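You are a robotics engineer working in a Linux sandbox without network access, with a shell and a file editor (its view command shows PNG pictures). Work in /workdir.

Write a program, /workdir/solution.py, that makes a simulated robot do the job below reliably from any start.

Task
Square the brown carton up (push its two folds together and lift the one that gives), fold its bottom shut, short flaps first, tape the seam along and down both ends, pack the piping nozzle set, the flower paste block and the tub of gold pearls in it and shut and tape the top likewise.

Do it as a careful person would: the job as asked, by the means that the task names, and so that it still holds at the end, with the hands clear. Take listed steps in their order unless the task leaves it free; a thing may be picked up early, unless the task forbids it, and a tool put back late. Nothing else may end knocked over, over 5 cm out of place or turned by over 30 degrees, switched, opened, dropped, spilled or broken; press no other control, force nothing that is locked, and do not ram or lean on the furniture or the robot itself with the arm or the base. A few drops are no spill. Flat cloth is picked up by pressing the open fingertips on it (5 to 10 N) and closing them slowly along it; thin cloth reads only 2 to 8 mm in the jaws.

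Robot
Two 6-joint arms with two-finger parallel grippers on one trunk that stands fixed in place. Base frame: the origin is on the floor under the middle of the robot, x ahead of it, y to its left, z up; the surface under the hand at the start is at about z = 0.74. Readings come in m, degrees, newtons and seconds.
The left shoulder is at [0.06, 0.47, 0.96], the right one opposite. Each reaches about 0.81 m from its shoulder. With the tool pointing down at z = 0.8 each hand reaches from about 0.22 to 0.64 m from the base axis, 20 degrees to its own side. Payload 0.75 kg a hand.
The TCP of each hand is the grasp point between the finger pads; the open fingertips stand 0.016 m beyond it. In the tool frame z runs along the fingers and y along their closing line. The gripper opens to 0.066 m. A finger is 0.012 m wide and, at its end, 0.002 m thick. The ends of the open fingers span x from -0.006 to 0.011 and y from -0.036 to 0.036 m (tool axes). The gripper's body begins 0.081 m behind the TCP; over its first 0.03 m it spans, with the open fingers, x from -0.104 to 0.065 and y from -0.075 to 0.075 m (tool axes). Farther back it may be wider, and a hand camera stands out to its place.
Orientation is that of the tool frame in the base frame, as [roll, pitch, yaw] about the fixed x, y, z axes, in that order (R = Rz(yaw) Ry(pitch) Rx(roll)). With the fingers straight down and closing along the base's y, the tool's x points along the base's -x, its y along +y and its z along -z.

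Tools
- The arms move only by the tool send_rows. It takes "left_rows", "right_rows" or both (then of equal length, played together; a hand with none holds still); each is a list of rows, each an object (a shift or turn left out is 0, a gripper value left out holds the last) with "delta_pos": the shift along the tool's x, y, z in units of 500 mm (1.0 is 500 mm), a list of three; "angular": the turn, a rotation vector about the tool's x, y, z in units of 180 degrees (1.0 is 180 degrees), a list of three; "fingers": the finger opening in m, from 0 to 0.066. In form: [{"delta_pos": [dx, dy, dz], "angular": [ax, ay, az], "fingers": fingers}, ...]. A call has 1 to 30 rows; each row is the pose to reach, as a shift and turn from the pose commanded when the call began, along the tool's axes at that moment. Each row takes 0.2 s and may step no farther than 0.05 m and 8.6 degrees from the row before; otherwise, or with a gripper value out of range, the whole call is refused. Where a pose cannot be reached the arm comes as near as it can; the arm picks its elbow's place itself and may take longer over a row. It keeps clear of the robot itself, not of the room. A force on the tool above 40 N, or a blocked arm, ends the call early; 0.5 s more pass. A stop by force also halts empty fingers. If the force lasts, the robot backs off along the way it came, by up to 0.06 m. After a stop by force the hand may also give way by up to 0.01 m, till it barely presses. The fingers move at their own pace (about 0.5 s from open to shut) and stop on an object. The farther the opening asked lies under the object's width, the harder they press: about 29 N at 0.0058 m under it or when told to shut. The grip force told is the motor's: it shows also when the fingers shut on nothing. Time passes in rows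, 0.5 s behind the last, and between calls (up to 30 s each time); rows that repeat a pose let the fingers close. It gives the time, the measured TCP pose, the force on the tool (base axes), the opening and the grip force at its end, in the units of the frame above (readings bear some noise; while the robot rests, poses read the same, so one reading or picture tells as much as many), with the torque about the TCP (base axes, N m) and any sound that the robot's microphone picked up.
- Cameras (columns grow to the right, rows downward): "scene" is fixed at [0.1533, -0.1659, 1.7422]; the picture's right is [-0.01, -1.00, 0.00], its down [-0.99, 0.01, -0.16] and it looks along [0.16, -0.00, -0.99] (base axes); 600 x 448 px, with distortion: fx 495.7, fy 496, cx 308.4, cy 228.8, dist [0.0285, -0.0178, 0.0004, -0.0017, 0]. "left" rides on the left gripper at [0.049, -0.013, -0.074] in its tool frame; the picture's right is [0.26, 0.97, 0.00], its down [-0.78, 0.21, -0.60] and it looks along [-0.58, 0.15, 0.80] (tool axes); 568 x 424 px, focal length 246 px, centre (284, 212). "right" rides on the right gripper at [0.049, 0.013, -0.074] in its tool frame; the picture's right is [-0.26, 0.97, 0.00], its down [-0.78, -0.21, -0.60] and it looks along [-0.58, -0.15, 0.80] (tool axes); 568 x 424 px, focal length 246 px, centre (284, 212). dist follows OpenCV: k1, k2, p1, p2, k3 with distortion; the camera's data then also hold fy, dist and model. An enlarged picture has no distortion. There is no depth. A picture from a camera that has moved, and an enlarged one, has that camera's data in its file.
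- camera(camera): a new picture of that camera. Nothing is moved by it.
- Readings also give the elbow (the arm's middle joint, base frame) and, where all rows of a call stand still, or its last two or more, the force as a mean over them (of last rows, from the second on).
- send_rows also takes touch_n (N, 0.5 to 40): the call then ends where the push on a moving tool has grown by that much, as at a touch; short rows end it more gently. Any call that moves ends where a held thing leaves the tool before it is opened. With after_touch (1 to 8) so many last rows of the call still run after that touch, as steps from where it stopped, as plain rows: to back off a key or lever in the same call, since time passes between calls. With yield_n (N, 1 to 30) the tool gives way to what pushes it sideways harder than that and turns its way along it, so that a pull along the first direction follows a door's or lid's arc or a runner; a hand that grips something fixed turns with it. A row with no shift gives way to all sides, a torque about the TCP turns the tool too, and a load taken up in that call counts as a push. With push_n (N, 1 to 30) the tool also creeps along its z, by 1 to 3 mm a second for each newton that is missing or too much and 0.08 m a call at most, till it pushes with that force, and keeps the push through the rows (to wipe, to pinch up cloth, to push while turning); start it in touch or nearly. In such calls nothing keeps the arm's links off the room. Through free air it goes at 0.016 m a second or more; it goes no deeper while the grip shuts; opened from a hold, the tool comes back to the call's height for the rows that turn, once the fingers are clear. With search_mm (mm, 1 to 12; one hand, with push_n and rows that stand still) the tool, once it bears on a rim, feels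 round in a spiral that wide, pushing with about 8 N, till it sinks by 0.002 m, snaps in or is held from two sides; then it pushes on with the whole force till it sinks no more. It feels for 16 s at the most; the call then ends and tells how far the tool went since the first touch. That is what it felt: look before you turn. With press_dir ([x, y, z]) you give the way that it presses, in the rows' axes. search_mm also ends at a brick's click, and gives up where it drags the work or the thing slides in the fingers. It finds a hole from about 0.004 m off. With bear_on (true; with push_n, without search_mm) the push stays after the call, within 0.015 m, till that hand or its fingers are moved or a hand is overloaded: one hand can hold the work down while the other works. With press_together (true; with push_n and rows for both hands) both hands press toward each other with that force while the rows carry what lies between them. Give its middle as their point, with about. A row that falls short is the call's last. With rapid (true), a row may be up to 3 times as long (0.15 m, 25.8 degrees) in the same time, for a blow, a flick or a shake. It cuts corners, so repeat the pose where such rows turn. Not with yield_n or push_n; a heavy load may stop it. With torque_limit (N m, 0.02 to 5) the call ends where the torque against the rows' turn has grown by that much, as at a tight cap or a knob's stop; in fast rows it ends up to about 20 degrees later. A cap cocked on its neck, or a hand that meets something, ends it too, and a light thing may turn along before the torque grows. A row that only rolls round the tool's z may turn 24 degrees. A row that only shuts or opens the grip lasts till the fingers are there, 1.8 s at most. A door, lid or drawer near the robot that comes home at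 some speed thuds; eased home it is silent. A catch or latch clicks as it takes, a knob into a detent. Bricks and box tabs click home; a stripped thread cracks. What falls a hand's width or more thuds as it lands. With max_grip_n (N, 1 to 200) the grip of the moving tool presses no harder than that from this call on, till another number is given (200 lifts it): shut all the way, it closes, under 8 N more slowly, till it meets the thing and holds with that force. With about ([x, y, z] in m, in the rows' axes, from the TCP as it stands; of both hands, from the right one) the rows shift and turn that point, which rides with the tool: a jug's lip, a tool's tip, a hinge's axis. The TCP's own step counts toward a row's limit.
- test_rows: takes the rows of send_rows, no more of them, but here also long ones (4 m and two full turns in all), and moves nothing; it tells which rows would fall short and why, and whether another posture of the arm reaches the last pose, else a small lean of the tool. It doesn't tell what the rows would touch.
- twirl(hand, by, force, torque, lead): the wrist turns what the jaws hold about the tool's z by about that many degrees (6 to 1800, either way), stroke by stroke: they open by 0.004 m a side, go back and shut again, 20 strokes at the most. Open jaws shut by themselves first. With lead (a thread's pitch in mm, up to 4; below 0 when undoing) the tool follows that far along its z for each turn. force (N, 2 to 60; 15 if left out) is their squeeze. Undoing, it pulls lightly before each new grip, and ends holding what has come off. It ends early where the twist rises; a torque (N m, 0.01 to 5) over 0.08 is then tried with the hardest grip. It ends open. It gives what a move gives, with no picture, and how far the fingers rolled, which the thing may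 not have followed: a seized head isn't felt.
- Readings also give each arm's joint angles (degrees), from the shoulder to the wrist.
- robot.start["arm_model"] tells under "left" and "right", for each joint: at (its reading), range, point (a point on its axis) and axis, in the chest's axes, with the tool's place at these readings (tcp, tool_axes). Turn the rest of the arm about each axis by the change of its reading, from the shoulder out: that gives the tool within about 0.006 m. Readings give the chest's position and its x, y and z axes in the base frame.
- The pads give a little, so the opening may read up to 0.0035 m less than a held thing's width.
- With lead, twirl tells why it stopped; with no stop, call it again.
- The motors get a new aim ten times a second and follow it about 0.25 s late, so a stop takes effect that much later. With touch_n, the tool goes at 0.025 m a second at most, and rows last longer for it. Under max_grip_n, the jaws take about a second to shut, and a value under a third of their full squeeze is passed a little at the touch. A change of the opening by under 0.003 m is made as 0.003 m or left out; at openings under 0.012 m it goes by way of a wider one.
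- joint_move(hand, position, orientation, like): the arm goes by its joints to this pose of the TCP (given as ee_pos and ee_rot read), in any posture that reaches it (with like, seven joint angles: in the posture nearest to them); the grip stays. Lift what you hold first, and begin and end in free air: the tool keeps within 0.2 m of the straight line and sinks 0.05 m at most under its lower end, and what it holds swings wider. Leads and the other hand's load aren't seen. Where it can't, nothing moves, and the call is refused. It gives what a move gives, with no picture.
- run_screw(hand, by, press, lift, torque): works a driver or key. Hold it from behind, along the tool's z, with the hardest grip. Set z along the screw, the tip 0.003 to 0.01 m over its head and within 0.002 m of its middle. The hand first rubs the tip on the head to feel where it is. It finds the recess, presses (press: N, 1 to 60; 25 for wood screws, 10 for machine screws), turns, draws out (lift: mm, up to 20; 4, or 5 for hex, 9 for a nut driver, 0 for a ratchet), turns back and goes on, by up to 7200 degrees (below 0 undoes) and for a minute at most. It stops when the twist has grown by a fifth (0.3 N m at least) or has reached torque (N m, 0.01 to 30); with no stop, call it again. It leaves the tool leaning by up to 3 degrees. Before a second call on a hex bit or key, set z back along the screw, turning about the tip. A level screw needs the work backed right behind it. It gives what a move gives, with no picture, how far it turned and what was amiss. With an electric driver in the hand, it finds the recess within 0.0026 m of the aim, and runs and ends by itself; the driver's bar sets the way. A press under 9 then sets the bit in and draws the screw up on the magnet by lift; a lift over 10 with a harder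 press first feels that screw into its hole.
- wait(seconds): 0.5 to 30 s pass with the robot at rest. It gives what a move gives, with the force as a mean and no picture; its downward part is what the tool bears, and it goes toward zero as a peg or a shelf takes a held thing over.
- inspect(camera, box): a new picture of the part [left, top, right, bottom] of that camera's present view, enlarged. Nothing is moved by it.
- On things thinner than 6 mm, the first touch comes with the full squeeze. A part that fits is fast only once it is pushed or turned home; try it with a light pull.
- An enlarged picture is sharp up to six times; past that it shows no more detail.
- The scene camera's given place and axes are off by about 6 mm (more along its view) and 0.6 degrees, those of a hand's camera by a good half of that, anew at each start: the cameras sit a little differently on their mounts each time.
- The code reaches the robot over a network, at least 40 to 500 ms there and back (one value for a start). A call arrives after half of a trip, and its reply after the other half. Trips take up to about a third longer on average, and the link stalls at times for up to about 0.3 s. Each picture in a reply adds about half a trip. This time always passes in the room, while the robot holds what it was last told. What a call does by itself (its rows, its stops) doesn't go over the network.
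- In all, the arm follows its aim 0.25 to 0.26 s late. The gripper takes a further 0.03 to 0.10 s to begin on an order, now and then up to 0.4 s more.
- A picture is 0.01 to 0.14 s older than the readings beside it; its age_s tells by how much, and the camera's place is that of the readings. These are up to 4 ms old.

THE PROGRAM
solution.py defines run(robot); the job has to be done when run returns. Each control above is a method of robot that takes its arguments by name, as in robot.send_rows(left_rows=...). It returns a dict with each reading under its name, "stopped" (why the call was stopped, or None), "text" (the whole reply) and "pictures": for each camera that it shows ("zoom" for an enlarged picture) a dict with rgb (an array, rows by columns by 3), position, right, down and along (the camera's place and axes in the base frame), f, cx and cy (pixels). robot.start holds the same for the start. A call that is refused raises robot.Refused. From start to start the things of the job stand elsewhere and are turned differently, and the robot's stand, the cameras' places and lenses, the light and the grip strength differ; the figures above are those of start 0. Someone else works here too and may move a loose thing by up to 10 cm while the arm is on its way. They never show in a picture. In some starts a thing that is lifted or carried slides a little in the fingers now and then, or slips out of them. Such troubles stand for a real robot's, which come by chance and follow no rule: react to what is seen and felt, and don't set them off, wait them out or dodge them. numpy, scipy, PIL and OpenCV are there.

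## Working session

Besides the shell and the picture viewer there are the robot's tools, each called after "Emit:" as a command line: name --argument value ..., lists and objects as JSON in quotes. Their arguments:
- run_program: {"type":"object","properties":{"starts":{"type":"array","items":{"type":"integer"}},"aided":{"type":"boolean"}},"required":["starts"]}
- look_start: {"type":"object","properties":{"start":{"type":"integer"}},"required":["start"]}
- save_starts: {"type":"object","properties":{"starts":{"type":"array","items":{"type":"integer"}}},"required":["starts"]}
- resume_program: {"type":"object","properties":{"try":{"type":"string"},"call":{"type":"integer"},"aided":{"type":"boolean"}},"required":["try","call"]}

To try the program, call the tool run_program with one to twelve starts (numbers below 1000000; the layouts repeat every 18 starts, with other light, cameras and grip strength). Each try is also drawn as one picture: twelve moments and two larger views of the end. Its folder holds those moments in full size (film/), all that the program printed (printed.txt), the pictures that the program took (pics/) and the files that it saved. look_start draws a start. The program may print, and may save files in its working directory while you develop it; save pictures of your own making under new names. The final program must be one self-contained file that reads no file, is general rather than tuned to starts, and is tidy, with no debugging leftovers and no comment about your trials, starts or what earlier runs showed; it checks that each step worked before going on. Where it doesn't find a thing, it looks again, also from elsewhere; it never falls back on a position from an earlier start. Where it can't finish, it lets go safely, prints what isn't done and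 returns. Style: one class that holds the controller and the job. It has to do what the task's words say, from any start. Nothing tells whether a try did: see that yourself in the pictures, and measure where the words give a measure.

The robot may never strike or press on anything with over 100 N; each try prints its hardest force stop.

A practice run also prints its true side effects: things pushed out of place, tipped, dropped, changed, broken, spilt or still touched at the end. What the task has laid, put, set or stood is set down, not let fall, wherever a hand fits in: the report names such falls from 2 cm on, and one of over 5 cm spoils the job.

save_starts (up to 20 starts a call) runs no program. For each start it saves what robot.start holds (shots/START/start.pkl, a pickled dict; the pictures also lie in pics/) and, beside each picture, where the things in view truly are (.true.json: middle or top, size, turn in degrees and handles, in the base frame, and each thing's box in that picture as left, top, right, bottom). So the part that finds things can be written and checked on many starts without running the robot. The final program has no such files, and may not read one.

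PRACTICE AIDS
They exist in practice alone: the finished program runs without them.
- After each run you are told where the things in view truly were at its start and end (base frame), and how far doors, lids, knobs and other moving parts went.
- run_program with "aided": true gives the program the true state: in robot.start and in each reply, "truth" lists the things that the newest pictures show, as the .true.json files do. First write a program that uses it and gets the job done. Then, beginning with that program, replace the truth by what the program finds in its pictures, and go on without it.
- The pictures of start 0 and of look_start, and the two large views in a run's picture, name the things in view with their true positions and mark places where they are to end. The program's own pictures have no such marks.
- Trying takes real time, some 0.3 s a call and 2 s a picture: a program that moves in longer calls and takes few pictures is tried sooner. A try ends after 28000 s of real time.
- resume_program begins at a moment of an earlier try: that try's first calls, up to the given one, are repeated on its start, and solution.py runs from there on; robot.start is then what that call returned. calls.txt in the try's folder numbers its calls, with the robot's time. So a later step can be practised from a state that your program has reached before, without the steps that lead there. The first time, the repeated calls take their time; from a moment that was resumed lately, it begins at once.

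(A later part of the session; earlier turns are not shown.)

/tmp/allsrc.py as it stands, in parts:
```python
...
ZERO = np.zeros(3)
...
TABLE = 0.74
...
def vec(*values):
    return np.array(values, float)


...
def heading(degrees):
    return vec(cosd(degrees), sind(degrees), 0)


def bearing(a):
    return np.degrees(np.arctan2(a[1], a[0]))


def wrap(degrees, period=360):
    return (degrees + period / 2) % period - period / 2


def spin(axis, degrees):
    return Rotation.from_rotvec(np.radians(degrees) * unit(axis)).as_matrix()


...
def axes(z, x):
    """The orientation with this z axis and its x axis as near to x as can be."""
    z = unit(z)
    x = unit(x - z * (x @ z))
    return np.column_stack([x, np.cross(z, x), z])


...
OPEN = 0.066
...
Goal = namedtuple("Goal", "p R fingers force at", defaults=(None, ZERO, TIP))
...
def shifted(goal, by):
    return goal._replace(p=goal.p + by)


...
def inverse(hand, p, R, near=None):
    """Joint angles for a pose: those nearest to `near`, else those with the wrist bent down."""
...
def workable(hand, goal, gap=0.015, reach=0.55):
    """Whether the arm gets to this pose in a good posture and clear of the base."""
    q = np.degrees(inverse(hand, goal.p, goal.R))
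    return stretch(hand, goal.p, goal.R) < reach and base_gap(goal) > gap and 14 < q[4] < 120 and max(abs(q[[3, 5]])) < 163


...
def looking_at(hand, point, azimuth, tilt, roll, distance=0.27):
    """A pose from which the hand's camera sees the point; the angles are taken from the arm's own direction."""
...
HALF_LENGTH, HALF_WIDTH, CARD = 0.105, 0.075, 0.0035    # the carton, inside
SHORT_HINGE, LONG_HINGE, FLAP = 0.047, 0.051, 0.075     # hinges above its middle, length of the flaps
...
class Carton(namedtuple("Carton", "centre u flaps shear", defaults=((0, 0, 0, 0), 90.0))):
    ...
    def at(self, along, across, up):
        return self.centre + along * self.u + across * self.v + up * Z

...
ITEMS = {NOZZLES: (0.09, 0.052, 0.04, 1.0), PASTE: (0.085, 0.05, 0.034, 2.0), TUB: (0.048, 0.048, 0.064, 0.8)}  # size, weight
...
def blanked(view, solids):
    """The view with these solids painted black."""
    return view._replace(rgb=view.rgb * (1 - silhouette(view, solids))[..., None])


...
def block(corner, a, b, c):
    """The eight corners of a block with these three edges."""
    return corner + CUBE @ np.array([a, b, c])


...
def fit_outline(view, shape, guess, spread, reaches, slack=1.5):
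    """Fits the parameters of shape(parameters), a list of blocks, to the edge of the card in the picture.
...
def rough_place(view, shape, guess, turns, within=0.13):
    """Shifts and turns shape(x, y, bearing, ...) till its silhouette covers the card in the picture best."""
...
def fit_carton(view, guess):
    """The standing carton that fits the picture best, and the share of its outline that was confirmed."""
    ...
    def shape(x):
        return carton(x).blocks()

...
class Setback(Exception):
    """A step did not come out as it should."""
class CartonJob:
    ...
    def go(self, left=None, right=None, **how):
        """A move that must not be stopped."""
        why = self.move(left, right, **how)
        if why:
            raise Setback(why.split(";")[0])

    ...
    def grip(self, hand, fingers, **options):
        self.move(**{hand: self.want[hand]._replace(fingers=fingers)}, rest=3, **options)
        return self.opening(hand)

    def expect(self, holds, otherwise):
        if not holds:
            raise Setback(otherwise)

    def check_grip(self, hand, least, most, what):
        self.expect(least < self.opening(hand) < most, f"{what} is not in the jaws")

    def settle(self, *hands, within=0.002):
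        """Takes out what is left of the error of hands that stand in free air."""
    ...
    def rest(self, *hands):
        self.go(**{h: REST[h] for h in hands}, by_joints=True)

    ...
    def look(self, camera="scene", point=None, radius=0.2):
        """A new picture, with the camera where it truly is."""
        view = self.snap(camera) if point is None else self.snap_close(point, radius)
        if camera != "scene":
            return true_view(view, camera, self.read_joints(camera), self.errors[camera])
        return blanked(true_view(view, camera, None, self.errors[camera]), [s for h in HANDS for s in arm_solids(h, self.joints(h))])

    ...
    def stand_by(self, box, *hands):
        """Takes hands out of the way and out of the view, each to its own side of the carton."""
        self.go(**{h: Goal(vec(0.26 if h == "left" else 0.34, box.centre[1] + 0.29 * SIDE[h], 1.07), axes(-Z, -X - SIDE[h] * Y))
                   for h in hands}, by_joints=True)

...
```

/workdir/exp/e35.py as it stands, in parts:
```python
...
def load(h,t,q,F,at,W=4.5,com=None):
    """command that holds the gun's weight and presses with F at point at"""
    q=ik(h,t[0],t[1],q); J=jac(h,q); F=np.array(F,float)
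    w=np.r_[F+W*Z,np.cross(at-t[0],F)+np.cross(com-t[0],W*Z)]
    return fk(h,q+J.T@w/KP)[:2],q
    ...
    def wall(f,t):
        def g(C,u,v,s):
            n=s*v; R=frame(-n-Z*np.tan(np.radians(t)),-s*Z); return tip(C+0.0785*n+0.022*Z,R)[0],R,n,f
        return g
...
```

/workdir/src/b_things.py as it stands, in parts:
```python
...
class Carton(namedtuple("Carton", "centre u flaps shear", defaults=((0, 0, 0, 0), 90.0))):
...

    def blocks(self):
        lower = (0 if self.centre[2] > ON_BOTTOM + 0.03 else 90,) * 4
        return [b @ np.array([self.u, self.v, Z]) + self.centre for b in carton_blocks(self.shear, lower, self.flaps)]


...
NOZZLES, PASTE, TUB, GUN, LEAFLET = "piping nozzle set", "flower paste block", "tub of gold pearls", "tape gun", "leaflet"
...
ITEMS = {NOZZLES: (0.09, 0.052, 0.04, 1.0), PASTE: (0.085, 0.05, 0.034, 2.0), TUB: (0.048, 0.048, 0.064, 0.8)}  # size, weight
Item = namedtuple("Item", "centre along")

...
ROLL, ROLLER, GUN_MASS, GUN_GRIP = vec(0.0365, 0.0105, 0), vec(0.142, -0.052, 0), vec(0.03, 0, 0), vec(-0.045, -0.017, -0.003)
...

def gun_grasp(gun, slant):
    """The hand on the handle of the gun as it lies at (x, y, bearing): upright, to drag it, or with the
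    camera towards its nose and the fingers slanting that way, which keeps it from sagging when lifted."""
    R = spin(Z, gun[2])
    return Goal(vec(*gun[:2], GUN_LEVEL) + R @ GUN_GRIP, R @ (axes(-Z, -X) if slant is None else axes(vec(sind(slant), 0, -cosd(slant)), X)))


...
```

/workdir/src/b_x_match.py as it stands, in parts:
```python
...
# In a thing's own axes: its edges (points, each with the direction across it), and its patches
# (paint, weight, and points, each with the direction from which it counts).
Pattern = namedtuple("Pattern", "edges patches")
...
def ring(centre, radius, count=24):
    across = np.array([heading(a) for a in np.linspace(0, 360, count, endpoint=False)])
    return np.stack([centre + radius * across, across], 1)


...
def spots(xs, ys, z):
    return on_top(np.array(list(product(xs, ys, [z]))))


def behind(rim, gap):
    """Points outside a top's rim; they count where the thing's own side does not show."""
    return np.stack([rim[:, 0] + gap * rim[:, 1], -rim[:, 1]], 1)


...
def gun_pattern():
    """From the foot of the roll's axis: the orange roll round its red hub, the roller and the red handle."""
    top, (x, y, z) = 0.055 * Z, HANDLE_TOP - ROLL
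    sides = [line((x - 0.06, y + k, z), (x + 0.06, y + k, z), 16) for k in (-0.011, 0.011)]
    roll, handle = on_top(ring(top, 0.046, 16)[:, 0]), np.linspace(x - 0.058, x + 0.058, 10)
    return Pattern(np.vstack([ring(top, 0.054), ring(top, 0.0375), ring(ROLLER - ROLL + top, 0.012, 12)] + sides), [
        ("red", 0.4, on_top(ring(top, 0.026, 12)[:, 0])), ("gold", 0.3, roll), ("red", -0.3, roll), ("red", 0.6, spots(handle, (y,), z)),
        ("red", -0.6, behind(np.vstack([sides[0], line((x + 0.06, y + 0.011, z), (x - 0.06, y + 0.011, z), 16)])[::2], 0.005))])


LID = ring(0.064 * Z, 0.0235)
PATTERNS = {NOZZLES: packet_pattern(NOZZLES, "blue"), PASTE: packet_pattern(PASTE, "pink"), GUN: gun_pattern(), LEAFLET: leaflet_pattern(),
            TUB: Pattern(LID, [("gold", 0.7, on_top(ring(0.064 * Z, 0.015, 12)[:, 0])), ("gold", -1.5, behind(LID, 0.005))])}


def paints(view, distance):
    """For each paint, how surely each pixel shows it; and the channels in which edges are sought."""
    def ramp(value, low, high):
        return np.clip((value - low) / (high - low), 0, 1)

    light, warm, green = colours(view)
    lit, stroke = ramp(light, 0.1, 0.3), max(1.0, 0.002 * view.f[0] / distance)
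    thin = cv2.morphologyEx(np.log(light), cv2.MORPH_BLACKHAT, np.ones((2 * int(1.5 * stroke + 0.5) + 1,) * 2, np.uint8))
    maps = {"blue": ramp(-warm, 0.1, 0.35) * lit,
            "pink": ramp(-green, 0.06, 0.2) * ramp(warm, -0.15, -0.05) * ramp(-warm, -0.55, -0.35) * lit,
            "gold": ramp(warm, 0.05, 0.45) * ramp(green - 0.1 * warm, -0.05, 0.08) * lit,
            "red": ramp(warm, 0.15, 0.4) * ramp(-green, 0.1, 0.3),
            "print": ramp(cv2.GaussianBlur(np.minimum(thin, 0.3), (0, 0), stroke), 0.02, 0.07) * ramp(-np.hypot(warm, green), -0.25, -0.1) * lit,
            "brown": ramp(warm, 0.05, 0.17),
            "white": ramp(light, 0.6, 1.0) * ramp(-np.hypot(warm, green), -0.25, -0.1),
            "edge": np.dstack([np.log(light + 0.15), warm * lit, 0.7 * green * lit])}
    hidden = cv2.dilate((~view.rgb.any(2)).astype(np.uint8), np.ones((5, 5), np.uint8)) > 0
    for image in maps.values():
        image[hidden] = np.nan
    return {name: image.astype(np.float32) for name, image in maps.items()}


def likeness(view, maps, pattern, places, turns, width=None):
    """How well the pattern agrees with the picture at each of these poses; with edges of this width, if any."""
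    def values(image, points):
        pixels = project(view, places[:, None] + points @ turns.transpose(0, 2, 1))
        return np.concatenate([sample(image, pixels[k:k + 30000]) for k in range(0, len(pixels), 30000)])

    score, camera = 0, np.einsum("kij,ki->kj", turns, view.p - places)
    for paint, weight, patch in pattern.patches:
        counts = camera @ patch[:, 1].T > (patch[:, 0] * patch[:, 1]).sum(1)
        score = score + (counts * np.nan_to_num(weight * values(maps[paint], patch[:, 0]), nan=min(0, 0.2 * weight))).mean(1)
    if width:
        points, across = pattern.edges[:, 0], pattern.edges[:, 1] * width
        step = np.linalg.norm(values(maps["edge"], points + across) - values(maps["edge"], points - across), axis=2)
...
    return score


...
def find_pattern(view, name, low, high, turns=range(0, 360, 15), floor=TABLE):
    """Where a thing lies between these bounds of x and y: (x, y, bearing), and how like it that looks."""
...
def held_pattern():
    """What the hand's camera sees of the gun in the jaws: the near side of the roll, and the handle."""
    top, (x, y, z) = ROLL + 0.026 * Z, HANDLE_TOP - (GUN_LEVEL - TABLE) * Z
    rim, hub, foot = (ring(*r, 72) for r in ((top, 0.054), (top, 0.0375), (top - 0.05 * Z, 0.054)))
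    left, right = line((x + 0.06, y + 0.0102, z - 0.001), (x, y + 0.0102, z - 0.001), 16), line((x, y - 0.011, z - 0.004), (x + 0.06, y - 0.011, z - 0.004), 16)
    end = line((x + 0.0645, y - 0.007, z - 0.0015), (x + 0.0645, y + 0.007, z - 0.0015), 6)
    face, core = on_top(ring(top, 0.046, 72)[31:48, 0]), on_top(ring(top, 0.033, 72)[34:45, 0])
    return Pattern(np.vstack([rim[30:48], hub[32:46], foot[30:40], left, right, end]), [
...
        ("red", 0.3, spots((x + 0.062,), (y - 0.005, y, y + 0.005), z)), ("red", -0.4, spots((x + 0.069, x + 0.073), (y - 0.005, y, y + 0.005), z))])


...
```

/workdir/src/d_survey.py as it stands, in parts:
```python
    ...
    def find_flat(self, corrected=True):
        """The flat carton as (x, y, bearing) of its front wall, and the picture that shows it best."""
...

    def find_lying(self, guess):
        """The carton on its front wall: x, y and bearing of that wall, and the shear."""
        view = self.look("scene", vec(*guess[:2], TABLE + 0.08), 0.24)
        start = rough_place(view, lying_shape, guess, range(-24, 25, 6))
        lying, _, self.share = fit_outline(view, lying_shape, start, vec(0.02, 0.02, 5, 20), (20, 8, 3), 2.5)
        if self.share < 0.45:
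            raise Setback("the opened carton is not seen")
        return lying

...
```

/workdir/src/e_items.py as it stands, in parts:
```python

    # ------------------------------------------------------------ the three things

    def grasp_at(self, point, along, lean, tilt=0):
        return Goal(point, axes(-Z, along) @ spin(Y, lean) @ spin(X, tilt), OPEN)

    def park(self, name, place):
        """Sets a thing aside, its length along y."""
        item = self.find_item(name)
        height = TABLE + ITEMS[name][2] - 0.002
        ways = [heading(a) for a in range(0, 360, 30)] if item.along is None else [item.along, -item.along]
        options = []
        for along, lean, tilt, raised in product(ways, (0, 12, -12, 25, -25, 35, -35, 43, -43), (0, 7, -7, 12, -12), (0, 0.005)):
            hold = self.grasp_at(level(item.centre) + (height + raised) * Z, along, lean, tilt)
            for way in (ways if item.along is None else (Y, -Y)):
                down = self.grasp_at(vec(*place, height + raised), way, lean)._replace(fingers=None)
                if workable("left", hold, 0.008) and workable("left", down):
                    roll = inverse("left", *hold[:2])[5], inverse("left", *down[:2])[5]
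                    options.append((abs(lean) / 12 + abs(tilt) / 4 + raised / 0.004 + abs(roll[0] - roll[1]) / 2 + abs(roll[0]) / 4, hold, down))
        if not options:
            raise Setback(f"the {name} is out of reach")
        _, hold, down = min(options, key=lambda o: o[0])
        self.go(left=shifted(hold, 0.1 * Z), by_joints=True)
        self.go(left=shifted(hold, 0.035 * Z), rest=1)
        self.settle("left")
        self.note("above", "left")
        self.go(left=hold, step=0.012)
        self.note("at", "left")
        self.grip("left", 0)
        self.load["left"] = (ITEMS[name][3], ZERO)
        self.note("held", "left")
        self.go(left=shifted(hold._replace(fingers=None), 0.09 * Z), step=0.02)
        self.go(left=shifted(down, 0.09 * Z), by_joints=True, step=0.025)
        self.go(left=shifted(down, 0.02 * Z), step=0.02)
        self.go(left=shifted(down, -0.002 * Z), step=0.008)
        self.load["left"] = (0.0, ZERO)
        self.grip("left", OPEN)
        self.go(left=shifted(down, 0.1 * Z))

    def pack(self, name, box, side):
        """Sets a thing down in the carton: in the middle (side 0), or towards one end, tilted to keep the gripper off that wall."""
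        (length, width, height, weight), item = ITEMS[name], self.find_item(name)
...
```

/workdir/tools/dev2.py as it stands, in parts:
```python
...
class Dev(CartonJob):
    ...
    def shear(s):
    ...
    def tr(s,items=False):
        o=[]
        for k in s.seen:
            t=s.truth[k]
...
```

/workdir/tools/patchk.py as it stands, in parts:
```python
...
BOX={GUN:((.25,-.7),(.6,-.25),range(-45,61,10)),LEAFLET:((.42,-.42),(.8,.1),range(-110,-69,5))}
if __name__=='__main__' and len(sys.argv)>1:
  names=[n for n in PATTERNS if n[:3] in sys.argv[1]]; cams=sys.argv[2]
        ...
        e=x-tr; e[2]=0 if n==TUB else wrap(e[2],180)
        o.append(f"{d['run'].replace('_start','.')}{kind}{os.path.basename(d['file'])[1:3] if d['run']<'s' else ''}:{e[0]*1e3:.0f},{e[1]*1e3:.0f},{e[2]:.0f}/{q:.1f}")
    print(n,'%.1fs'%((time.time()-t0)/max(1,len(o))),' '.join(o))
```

```bash
cd /workdir && cp -r src /tmp/src_ctx8 && python3 - <<'E'
import re
p='/workdir/src/b_things.py'; s=open(p).read()
a=s.index('Item = namedtuple'); b=s.index('def gun_grasp')
s=s[:a]+'''
# The tape gun, in its own axes from the middle of its roll: x towards the nose, z out of its upper side as it lies.
GUN_WEIGHT, GUN_LEVEL, GUN_MASS = 5.5, TABLE + 0.029, vec(-0.0065, -0.0105, 0)
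ROLLER, GUN_GRIP, HANDLE_TOP = vec(0.1055, -0.0625, 0), vec(-0.0815, -0.0275, -0.003), vec(-0.1255, -0.0275, 0.016)
GUN_BODY = np.array([c + r * heading(a) + z * Z for c, r in ((ZERO, 0.054), (ROLLER, 0.012), (vec(-0.178, -0.0275, 0), 0.011))
                     for a in range(0, 360, 30) for z in (-0.028, 0.028)])


'''+s[b:]
s=s.replace('''    def blocks(self):''','''    def moved(self, x):
        return self._replace(centre=vec(x[0], x[1], self.centre[2]), u=heading(x[2]))

    def blocks(self):''')
open(p,'w').write(s)

p='/workdir/src/b_x_match.py'; s=open(p).read()
s=s.replace("top, (x, y, z) = 0.055 * Z, HANDLE_TOP - ROLL","top, (x, y, z) = 0.055 * Z, HANDLE_TOP + (GUN_LEVEL - TABLE) * Z").replace("ROLLER - ROLL + top","ROLLER + top")
s=s.replace("top, (x, y, z) = ROLL + 0.026 * Z, HANDLE_TOP - (GUN_LEVEL - TABLE) * Z","top, (x, y, z) = 0.026 * Z, HANDLE_TOP")
s=s.replace('''("gold", -1.5, behind(LID, 0.005))])}''','''("gold", -1.5, behind(LID, 0.005)),
                               ("gold", 1.5, ring(0.056 * Z, 0.0235))])}
SURE = {NOZZLES: 1.8, PASTE: 1.8, TUB: 1.3, GUN: 1.4, LEAFLET: 1.25}   # the likeness from which a thing counts as found''')
open(p,'w').write(s)
p='/workdir/tools/patchk.py'; s=open(p).read()
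s=s.replace("@ROLL\n","@vec(.0365,.0105,0)\n")
s=s.replace("/{q:.1f}\")","/{q:.1f}\"+(f'({false(v,n,tr):.1f})' if 'F' in cams else ''))")
s=s.replace("if __name__","""def false(v,n,tr):
    v=blanked(v,[block(vec(tr[0]-.045,tr[1]-.045,TABLE),.09*X,.09*Y,.066*Z)]); return find_pattern(v,n,*BOX.get(n,((.17,-.1),(.72,.42))))[1]
if __name__""")
open(p,'w').write(s)
E
python3 tools/patchk.py tubflo szF
```

```text
flower paste block 2.5s 044.1s04:1,-1,-2/1.9(1.5) 044.1z06:1,-1,-1/2.6(1.8) 044.9s03:-0,1,0/2.1(1.5) 044.9z05:0,1,0/2.8(1.7) 044.12s04:-10,-0,0/1.9(1.3) 044.12z06:-1,2,0/2.5(1.7) 044.15s04:1,2,-0/2.2(1.6) 044.15z06:1,1,0/2.8(1.8) 047.7s03:-11,-0,2/1.9(1.5) 047.7s34:-11,-0,1/1.9(1.4) 047.10s03:-2,1,0/2.2(1.6) 047.16s03:-0,-2,-1/2.0(1.5) 047.16z04:1,-1,0/2.4(1.2) 047.16z34:1,-2,1/2.4(1.3)
tub of gold pearls 0.3s 044.1s04:2,-2,0/2.3(0.5) 044.1z06:2,-2,0/2.7(0.7) 044.9s03:2,1,0/2.1(0.5) 044.9z05:2,1,0/2.5(0.8) 044.12s04:0,1,0/1.7(0.8) 044.12z06:0,1,0/2.3(0.6) 044.15s04:1,0,0/2.0(1.0) 044.15z06:2,1,0/2.4(0.8) 047.7s03:-1,1,0/2.0(0.4) 047.7s34:-1,1,0/2.0(0.4) 047.10s03:-1,2,0/2.3(1.0) 047.16s03:1,1,0/1.4(1.1) 047.16z04:1,1,0/1.7(0.7) 047.16z34:1,1,0/1.8(0.7)
```

```bash
cd /workdir && python3 - <<'E'
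p='/workdir/src/b_x_match.py'; s=open(p).read()
s=s.replace('''    score, camera = 0, np.einsum("kij,ki->kj", turns, view.p - places)
    for paint, weight, patch in pattern.patches:
        counts = camera @ patch[:, 1].T > (patch[:, 0] * patch[:, 1]).sum(1)
        score = score + (counts * np.nan_to_num(weight * values(maps[paint], patch[:, 0]), nan=min(0, 0.2 * weight))).mean(1)
''','''    parts, camera = [], np.einsum("kij,ki->kj", turns, view.p - places)
    for paint, weight, patch in pattern.patches:
        counts = camera @ patch[:, 1].T > (patch[:, 0] * patch[:, 1]).sum(1)
        parts.append((counts * np.nan_to_num(weight * values(maps[paint], patch[:, 0]), nan=min(0, 0.2 * weight))).mean(1))
''').replace('''        score = score + 1.5 * np.nan_to_num(step / (step + 0.2), nan=0.3).mean(1)
    return score
''','''        parts.append(1.5 * np.nan_to_num(step / (step + 0.2), nan=0.3).mean(1))
    return sum(parts) * np.minimum(1, 0.55 + parts[0] / pattern.patches[0][1])
''').replace("# (paint, weight, and points, each with the direction from which it counts).","# (paint, weight, and points, each with the direction from which it counts); the first patch has to be there.")
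s=s.replace('''        ("red", 0.3, core), ("red", -0.3, face), ("gold", 0.3, face), ("red", 0.5, spots(np.linspace(x, x + 0.061, 10), (y - 0.007, y + 0.007), z)),''','''        ("red", 0.5, spots(np.linspace(x, x + 0.061, 10), (y - 0.007, y + 0.007), z)), ("red", 0.3, core), ("red", -0.3, face), ("gold", 0.3, face),''')
s=s.replace("NOZZLES: 1.8, PASTE: 1.8","NOZZLES: 1.7, PASTE: 1.7")
open(p,'w').write(s)

p='/workdir/src/d_survey.py'; s=open(p).read()
a=s.index('    def find_lying')
s=s[:a]+'''    def find_tube(self, guess):
        """The carton on its front wall, flat or opened: x, y and bearing of that wall, and the shear."""
        view = self.look("scene", vec(*guess[:2], TABLE + 0.05) - 0.04 * heading(guess[2]), 0.26)
        fits = [fit_outline(view, lying_shape, rough_place(view, lying_shape, np.r_[guess[:3], shear], range(-24, 25, 6)),
                            vec(0.02, 0.02, 5, 20), (20, 8, 3), 2.5) for shear in (10, 45, 87)]
        tube, _, self.share = max(fits, key=lambda fit: fit[2])
        if self.share < 0.45 or tube[3] < 15:
            return np.r_[self.find_flat()[0], 2]
        return tube

    def find_carton(self, guess):
        """The standing carton, near where it is expected and with its flaps about as they are believed to be."""
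        box, self.share = fit_carton(self.look("scene", guess.centre, 0.22), guess)
        if self.share < 0.4:
            raise Setback("the carton is not seen")
        return box

    def confirm(self, shape, place):
        """With the hands near it, makes sure that the carton has not been moved from this place (x, y, bearing)."""
        view, spread = self.look("scene", np.vstack(shape(place)).mean(0), 0.23), vec(0.02, 0.02, 5)
        here = fit_outline(view, shape, place, spread / 8, (4,), 2.5)[2]
        other, _, there = fit_outline(view, shape, rough_place(view, shape, place, range(-24, 25, 6)), spread, (20, 8, 3), 2.5)
        self.note_confirm(other - place, here, there)
        self.expect(there < here + 0.15 or (np.abs(other - place) < (0.012, 0.012, 6)).all(), "the carton has been moved")

    def confirm_carton(self):
        self.confirm(lambda x: self.box.moved(x).blocks(), np.r_[self.box.centre[:2], bearing(self.box.u)])

    def seek(self, name):
        """Finds a thing anywhere: in the scene's picture, else with a hand's camera from several places."""
        hand, low, high, turns, sights = WHERE[name]
        place, likeness = find_pattern(self.look(), name, low, high, turns)
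        if name != LEAFLET:
            view = self.look("scene", vec(*place[:2], TABLE + 0.04), 0.2 if name == GUN else 0.09)
            place, likeness = find_pattern(view, name, place[:2] - 0.03, place[:2] + 0.03, turns)
        for sight in sights:
            if likeness > SURE[name]:
                break
            self.go(**{hand: looking_at(hand, *sight)}, by_joints=True, rest=1)
            place, likeness = find_pattern(self.look(hand), name, low, high, turns)
        self.note_found("seek", name, place, likeness)
        self.expect(likeness > SURE[name], f"the {name} is not seen")
        self.places[name] = place

    def hover(self, hand, name, above):
        """Takes the hand over a thing, where above(place) is its goal, till its camera shows the thing there."""
        for _ in range(4):
            before = self.places[name]
            self.go(**{hand: above(before)}, by_joints=True, rest=1)
            self.settle(hand)
            place, likeness = find_pattern(self.look(hand), name, before[:2] - 0.11, before[:2] + 0.11, WHERE[name][3])
            self.note_found("hover", name, place, likeness)
            if likeness < SURE[name]:
                self.go(**{hand: shifted(self.want[hand], 0.08 * Z)})
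                self.rest(hand)
                self.seek(name)
                place = self.places[name]
            self.places[name] = place
            if likeness > SURE[name] and np.linalg.norm((place - before)[:2]) < 0.02 and (name == TUB or abs(wrap(place[2] - before[2], 180)) < 15):
                return place
            if likeness < SURE[name] and np.linalg.norm((place - before)[:2]) < 0.008:
                self.go(**{hand: above(place)}, by_joints=True, rest=1)
                return place
        raise Setback(f"the {name} does not stay in its place")
'''
open(p,'w').write(s)

p='/workdir/src/b_x_match.py'; s=open(p).read()
s=s.replace('''

def paints''','''
# Where to seek a thing: the hand on its side, bounds of x and y, its bearings, and sights for that hand's camera.
WHERE = {name: ("left", (0.17, -0.12), (0.74, 0.5), range(0, 360, 15),
                [(vec(x, y, TABLE), 0, 25, 160, 0.3) for x, y in ((0.45, 0.3), (0.5, 0.12), (0.32, 0.1), (0.3, 0.32), (0.6, 0.28))])
         for name in ITEMS}
WHERE[GUN] = ("right", (0.25, -0.72), (0.68, -0.2), range(-50, 71, 10),
              [(vec(x, y, TABLE), 0, 25, 160, 0.36) for x, y in ((0.42, -0.48), (0.42, -0.34), (0.45, -0.6))])
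WHERE[LEAFLET] = ("right", (0.42, -0.42), (0.82, 0.1), range(-110, -69, 5),
                  [(vec(0.64, y, TABLE + 0.11), 0, 60, 160, 0.42) for y in (-0.15, -0.28, -0.02)])


def paints''',1)
open(p,'w').write(s)

p='/workdir/src/e_items.py'
open(p,'w').write('''
    # ------------------------------------------------------------ the three things

    def check_item(self, name):
        self.check_grip("left", ITEMS[name][1] - 0.007, ITEMS[name][1] + 0.005, f"the {name}")

    def pick(self, name, grasp):
        """Takes a thing up, a little way; grasp(place) is the hand's goal on it. Returns that goal."""
        def above(place):
            hold = grasp(place)
            return shifted(hold, 0.03 * Z - 0.05 * hold.R[:, 2])

        hold = grasp(self.hover("left", name, above))
        self.go(left=[shifted(hold, 0.03 * Z), hold], step=0.012)
        self.grip("left", 0.0)
        self.check_item(name)
        self.load["left"], hold = (ITEMS[name][3], ZERO), hold._replace(fingers=None)
        self.go(left=shifted(hold, 0.02 * Z), step=0.007, rest=2)
        self.check_item(name)
        return hold

    def release(self, name):
        self.check_item(name)
        self.load["left"] = (0.0, ZERO)
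        self.grip("left", OPEN)

    def park(self, name):
        """Sets a thing aside on a free place, its length along y."""
        def grasp_at(point, along, lean, tilt=0):
            return Goal(point, axes(-Z, along) @ spin(Y, lean) @ spin(X, tilt), OPEN)

        def grasps(place):
            ways = [heading(place[2] + a) for a in range(0, 360, 30 if name == TUB else 180)]
            options = []
            for along, lean, tilt, raised in product(ways, (0, 12, -12, 25, -25, 35, -35, 43, -43), (0, 7, -7, 12, -12), (0, 0.005)):
                hold = grasp_at(vec(*place[:2], height + raised), along, lean, tilt)
                if workable("left", hold, 0.008):
                    for way in (Y, -Y):
                        down = grasp_at(vec(*free, height + raised), way, lean)._replace(fingers=None)
                        roll = inverse("left", *hold[:2])[5], inverse("left", *down[:2])[5]
                        if workable("left", down):
                            options.append((abs(lean) / 12 + abs(tilt) / 4 + raised / 0.004 + abs(roll[0] - roll[1]) / 2 + abs(roll[0]) / 4, hold, down))
            if not options:
                raise Setback(f"the {name} is out of reach")
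            return min(options, key=lambda o: o[0])[1:]

        height, others = TABLE + ITEMS[name][2] - 0.002, [self.places[other][:2] for other in ITEMS if other != name]
        free = max(self.parking, key=lambda spot: min(0.085, *(np.linalg.norm(spot - other) for other in others)))
        hold = self.pick(name, lambda place: grasps(place)[0])
        down = grasps(self.places[name])[1]
        self.go(left=shifted(hold, 0.08 * Z), step=0.02)
        self.go(left=shifted(down, 0.08 * Z), by_joints=True, step=0.025)
        self.go(left=shifted(down, 0.02 * Z), step=0.02)
        self.go(left=shifted(down, -0.002 * Z), step=0.008)
        self.release(name)
        self.places[name] = np.r_[free, 90]
        self.go(left=shifted(down, 0.1 * Z))

    def pack(self, name, side):
        """Sets a thing down in the carton: in the middle (side 0), or towards one end, tilted to keep the gripper off that wall."""
        _, width, height, _ = ITEMS[name]
        grasp = Goal(vec(-0.012 * abs(side), 0, height - 0.002), axes(-Z, X) @ spin(Y, -22))

        def hand(foot, R, fingers=None):
            return Goal(foot + R @ grasp.p, R @ grasp.R, fingers)

        def on_table(place):
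            hold = hand(vec(*place[:2], TABLE), spin(Z, 90 if name == TUB else place[2] % 180), OPEN)
            if not workable("left", hold) or name != TUB and abs(place[2] % 180 - 90) > 35:
                raise Awkward(f"the {name} lies awkwardly")
            return hold

        def inside(up, share):
            R, edge = spin(box.v, 24 * side * share) @ axes(Z, box.v), side * width / 2
            pivot = box.at(0.062 * side * share - edge, -0.018 if side else -0.03, up - LONG_HINGE + CARD)
            return hand(pivot + R @ (edge * Y), R)

        self.stand_by("left")
        box = self.box = self.find_carton(self.box)
        try:
            hold = self.pick(name, on_table)
        except Awkward:
            self.park(name)
            hold = self.pick(name, on_table)
        self.go(left=shifted(hold, 0.2 * Z), step=0.02)
        self.check_item(name)
        box = self.box = self.carton_now()
        way_in = [shifted(inside(0.2, 0), 0.01 * box.v), inside(0.12, 0), inside(0.07, 0.1), inside(0.035, 0.65), inside(0.012, 1)]
        self.go(left=way_in[0], step=0.025, rest=1)
        self.settle("left")
        self.go(left=way_in[1:], step=0.012, turn=4, rest=1)
        self.go(left=inside(-0.001, 1), step=0.005)
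        self.release(name)
        self.go(left=way_in[::-1], step=0.018)
''')
E
python3 tools/patchk.py floleatap szF | cut -c1-700
```

```text
flower paste block 2.5s 044.1s04:-9,-2,1/1.9(0.8) 044.1z06:1,-1,-1/2.6(1.0) 044.9s03:-0,1,1/2.1(0.8) 044.9z05:0,1,0/2.8(0.9) 044.12s04:-10,-0,0/1.9(0.7) 044.12z06:-1,2,0/2.5(0.9) 044.15s04:1,2,0/2.2(0.9) 044.15z06:1,1,0/2.8(1.0) 047.7s03:-11,-0,2/1.9(0.8) 047.7s34:-11,-0,1/1.9(0.8) 047.10s03:-2,1,0/2.2(0.9) 047.16s03:-0,-2,-1/2.0(0.8) 047.16z04:1,-1,0/2.4(0.7) 047.16z34:1,-2,1/2.4(0.7)
tape gun 0.9s 044.1s04:-3,-2,1/1.4(0.6) 044.1z07:-2,-1,-0/2.1(0.7) 044.9s03:1,1,1/2.1(0.6) 044.9z04:1,-0,30/1.0(0.2) 044.9z06:1,0,0/2.4(0.7) 044.12s04:-1,1,1/1.8(0.6) 044.12z05:-0,1,-18/1.0(0.2) 044.12z07:-1,1,-0/2.3(0.7) 044.15s04:-2,-0,0/1.6(0.5) 044.15z07:-2,-0,-1/2.1(0.7) 047.7s03:1,-0,1/1.6(0.6) 047.7z04:1,-0,-10/1.3(0.3) 047.7z33:1,-0,-10/1.4(0.3) 047.7s34:1,-0,1/1.6(0.6) 047.10s03:3,0,1/2.2(0.7) 047.10z04:4,0,-12/1.6(0.3) 047.10z34:3,-0,-11/1.7(0.3) 047.16s03:-1,-2,-0/1.9(0.6) 047.16z04:-1,-1,-7/1.6(0.5) 047.16z34:-1,-2,-1/1.6(0.5)
leaflet 0.4s 044.1s04:0,-3,0/1.9(1.7) 044.9s03:0,-1,-0/1.7(1.5) 044.12s04:1,-1,-0/1.8(1.6) 044.15s04:-3,-1,0/1.7(1.5) 047.7s03:0,2,-0/1.8(1.6) 047.7s34:0,2,-1/1.8(1.6) 047.10s03:-2,4,-0/1.9(1.7) 047.16s03:0,-1,1/1.7(1.6)
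```

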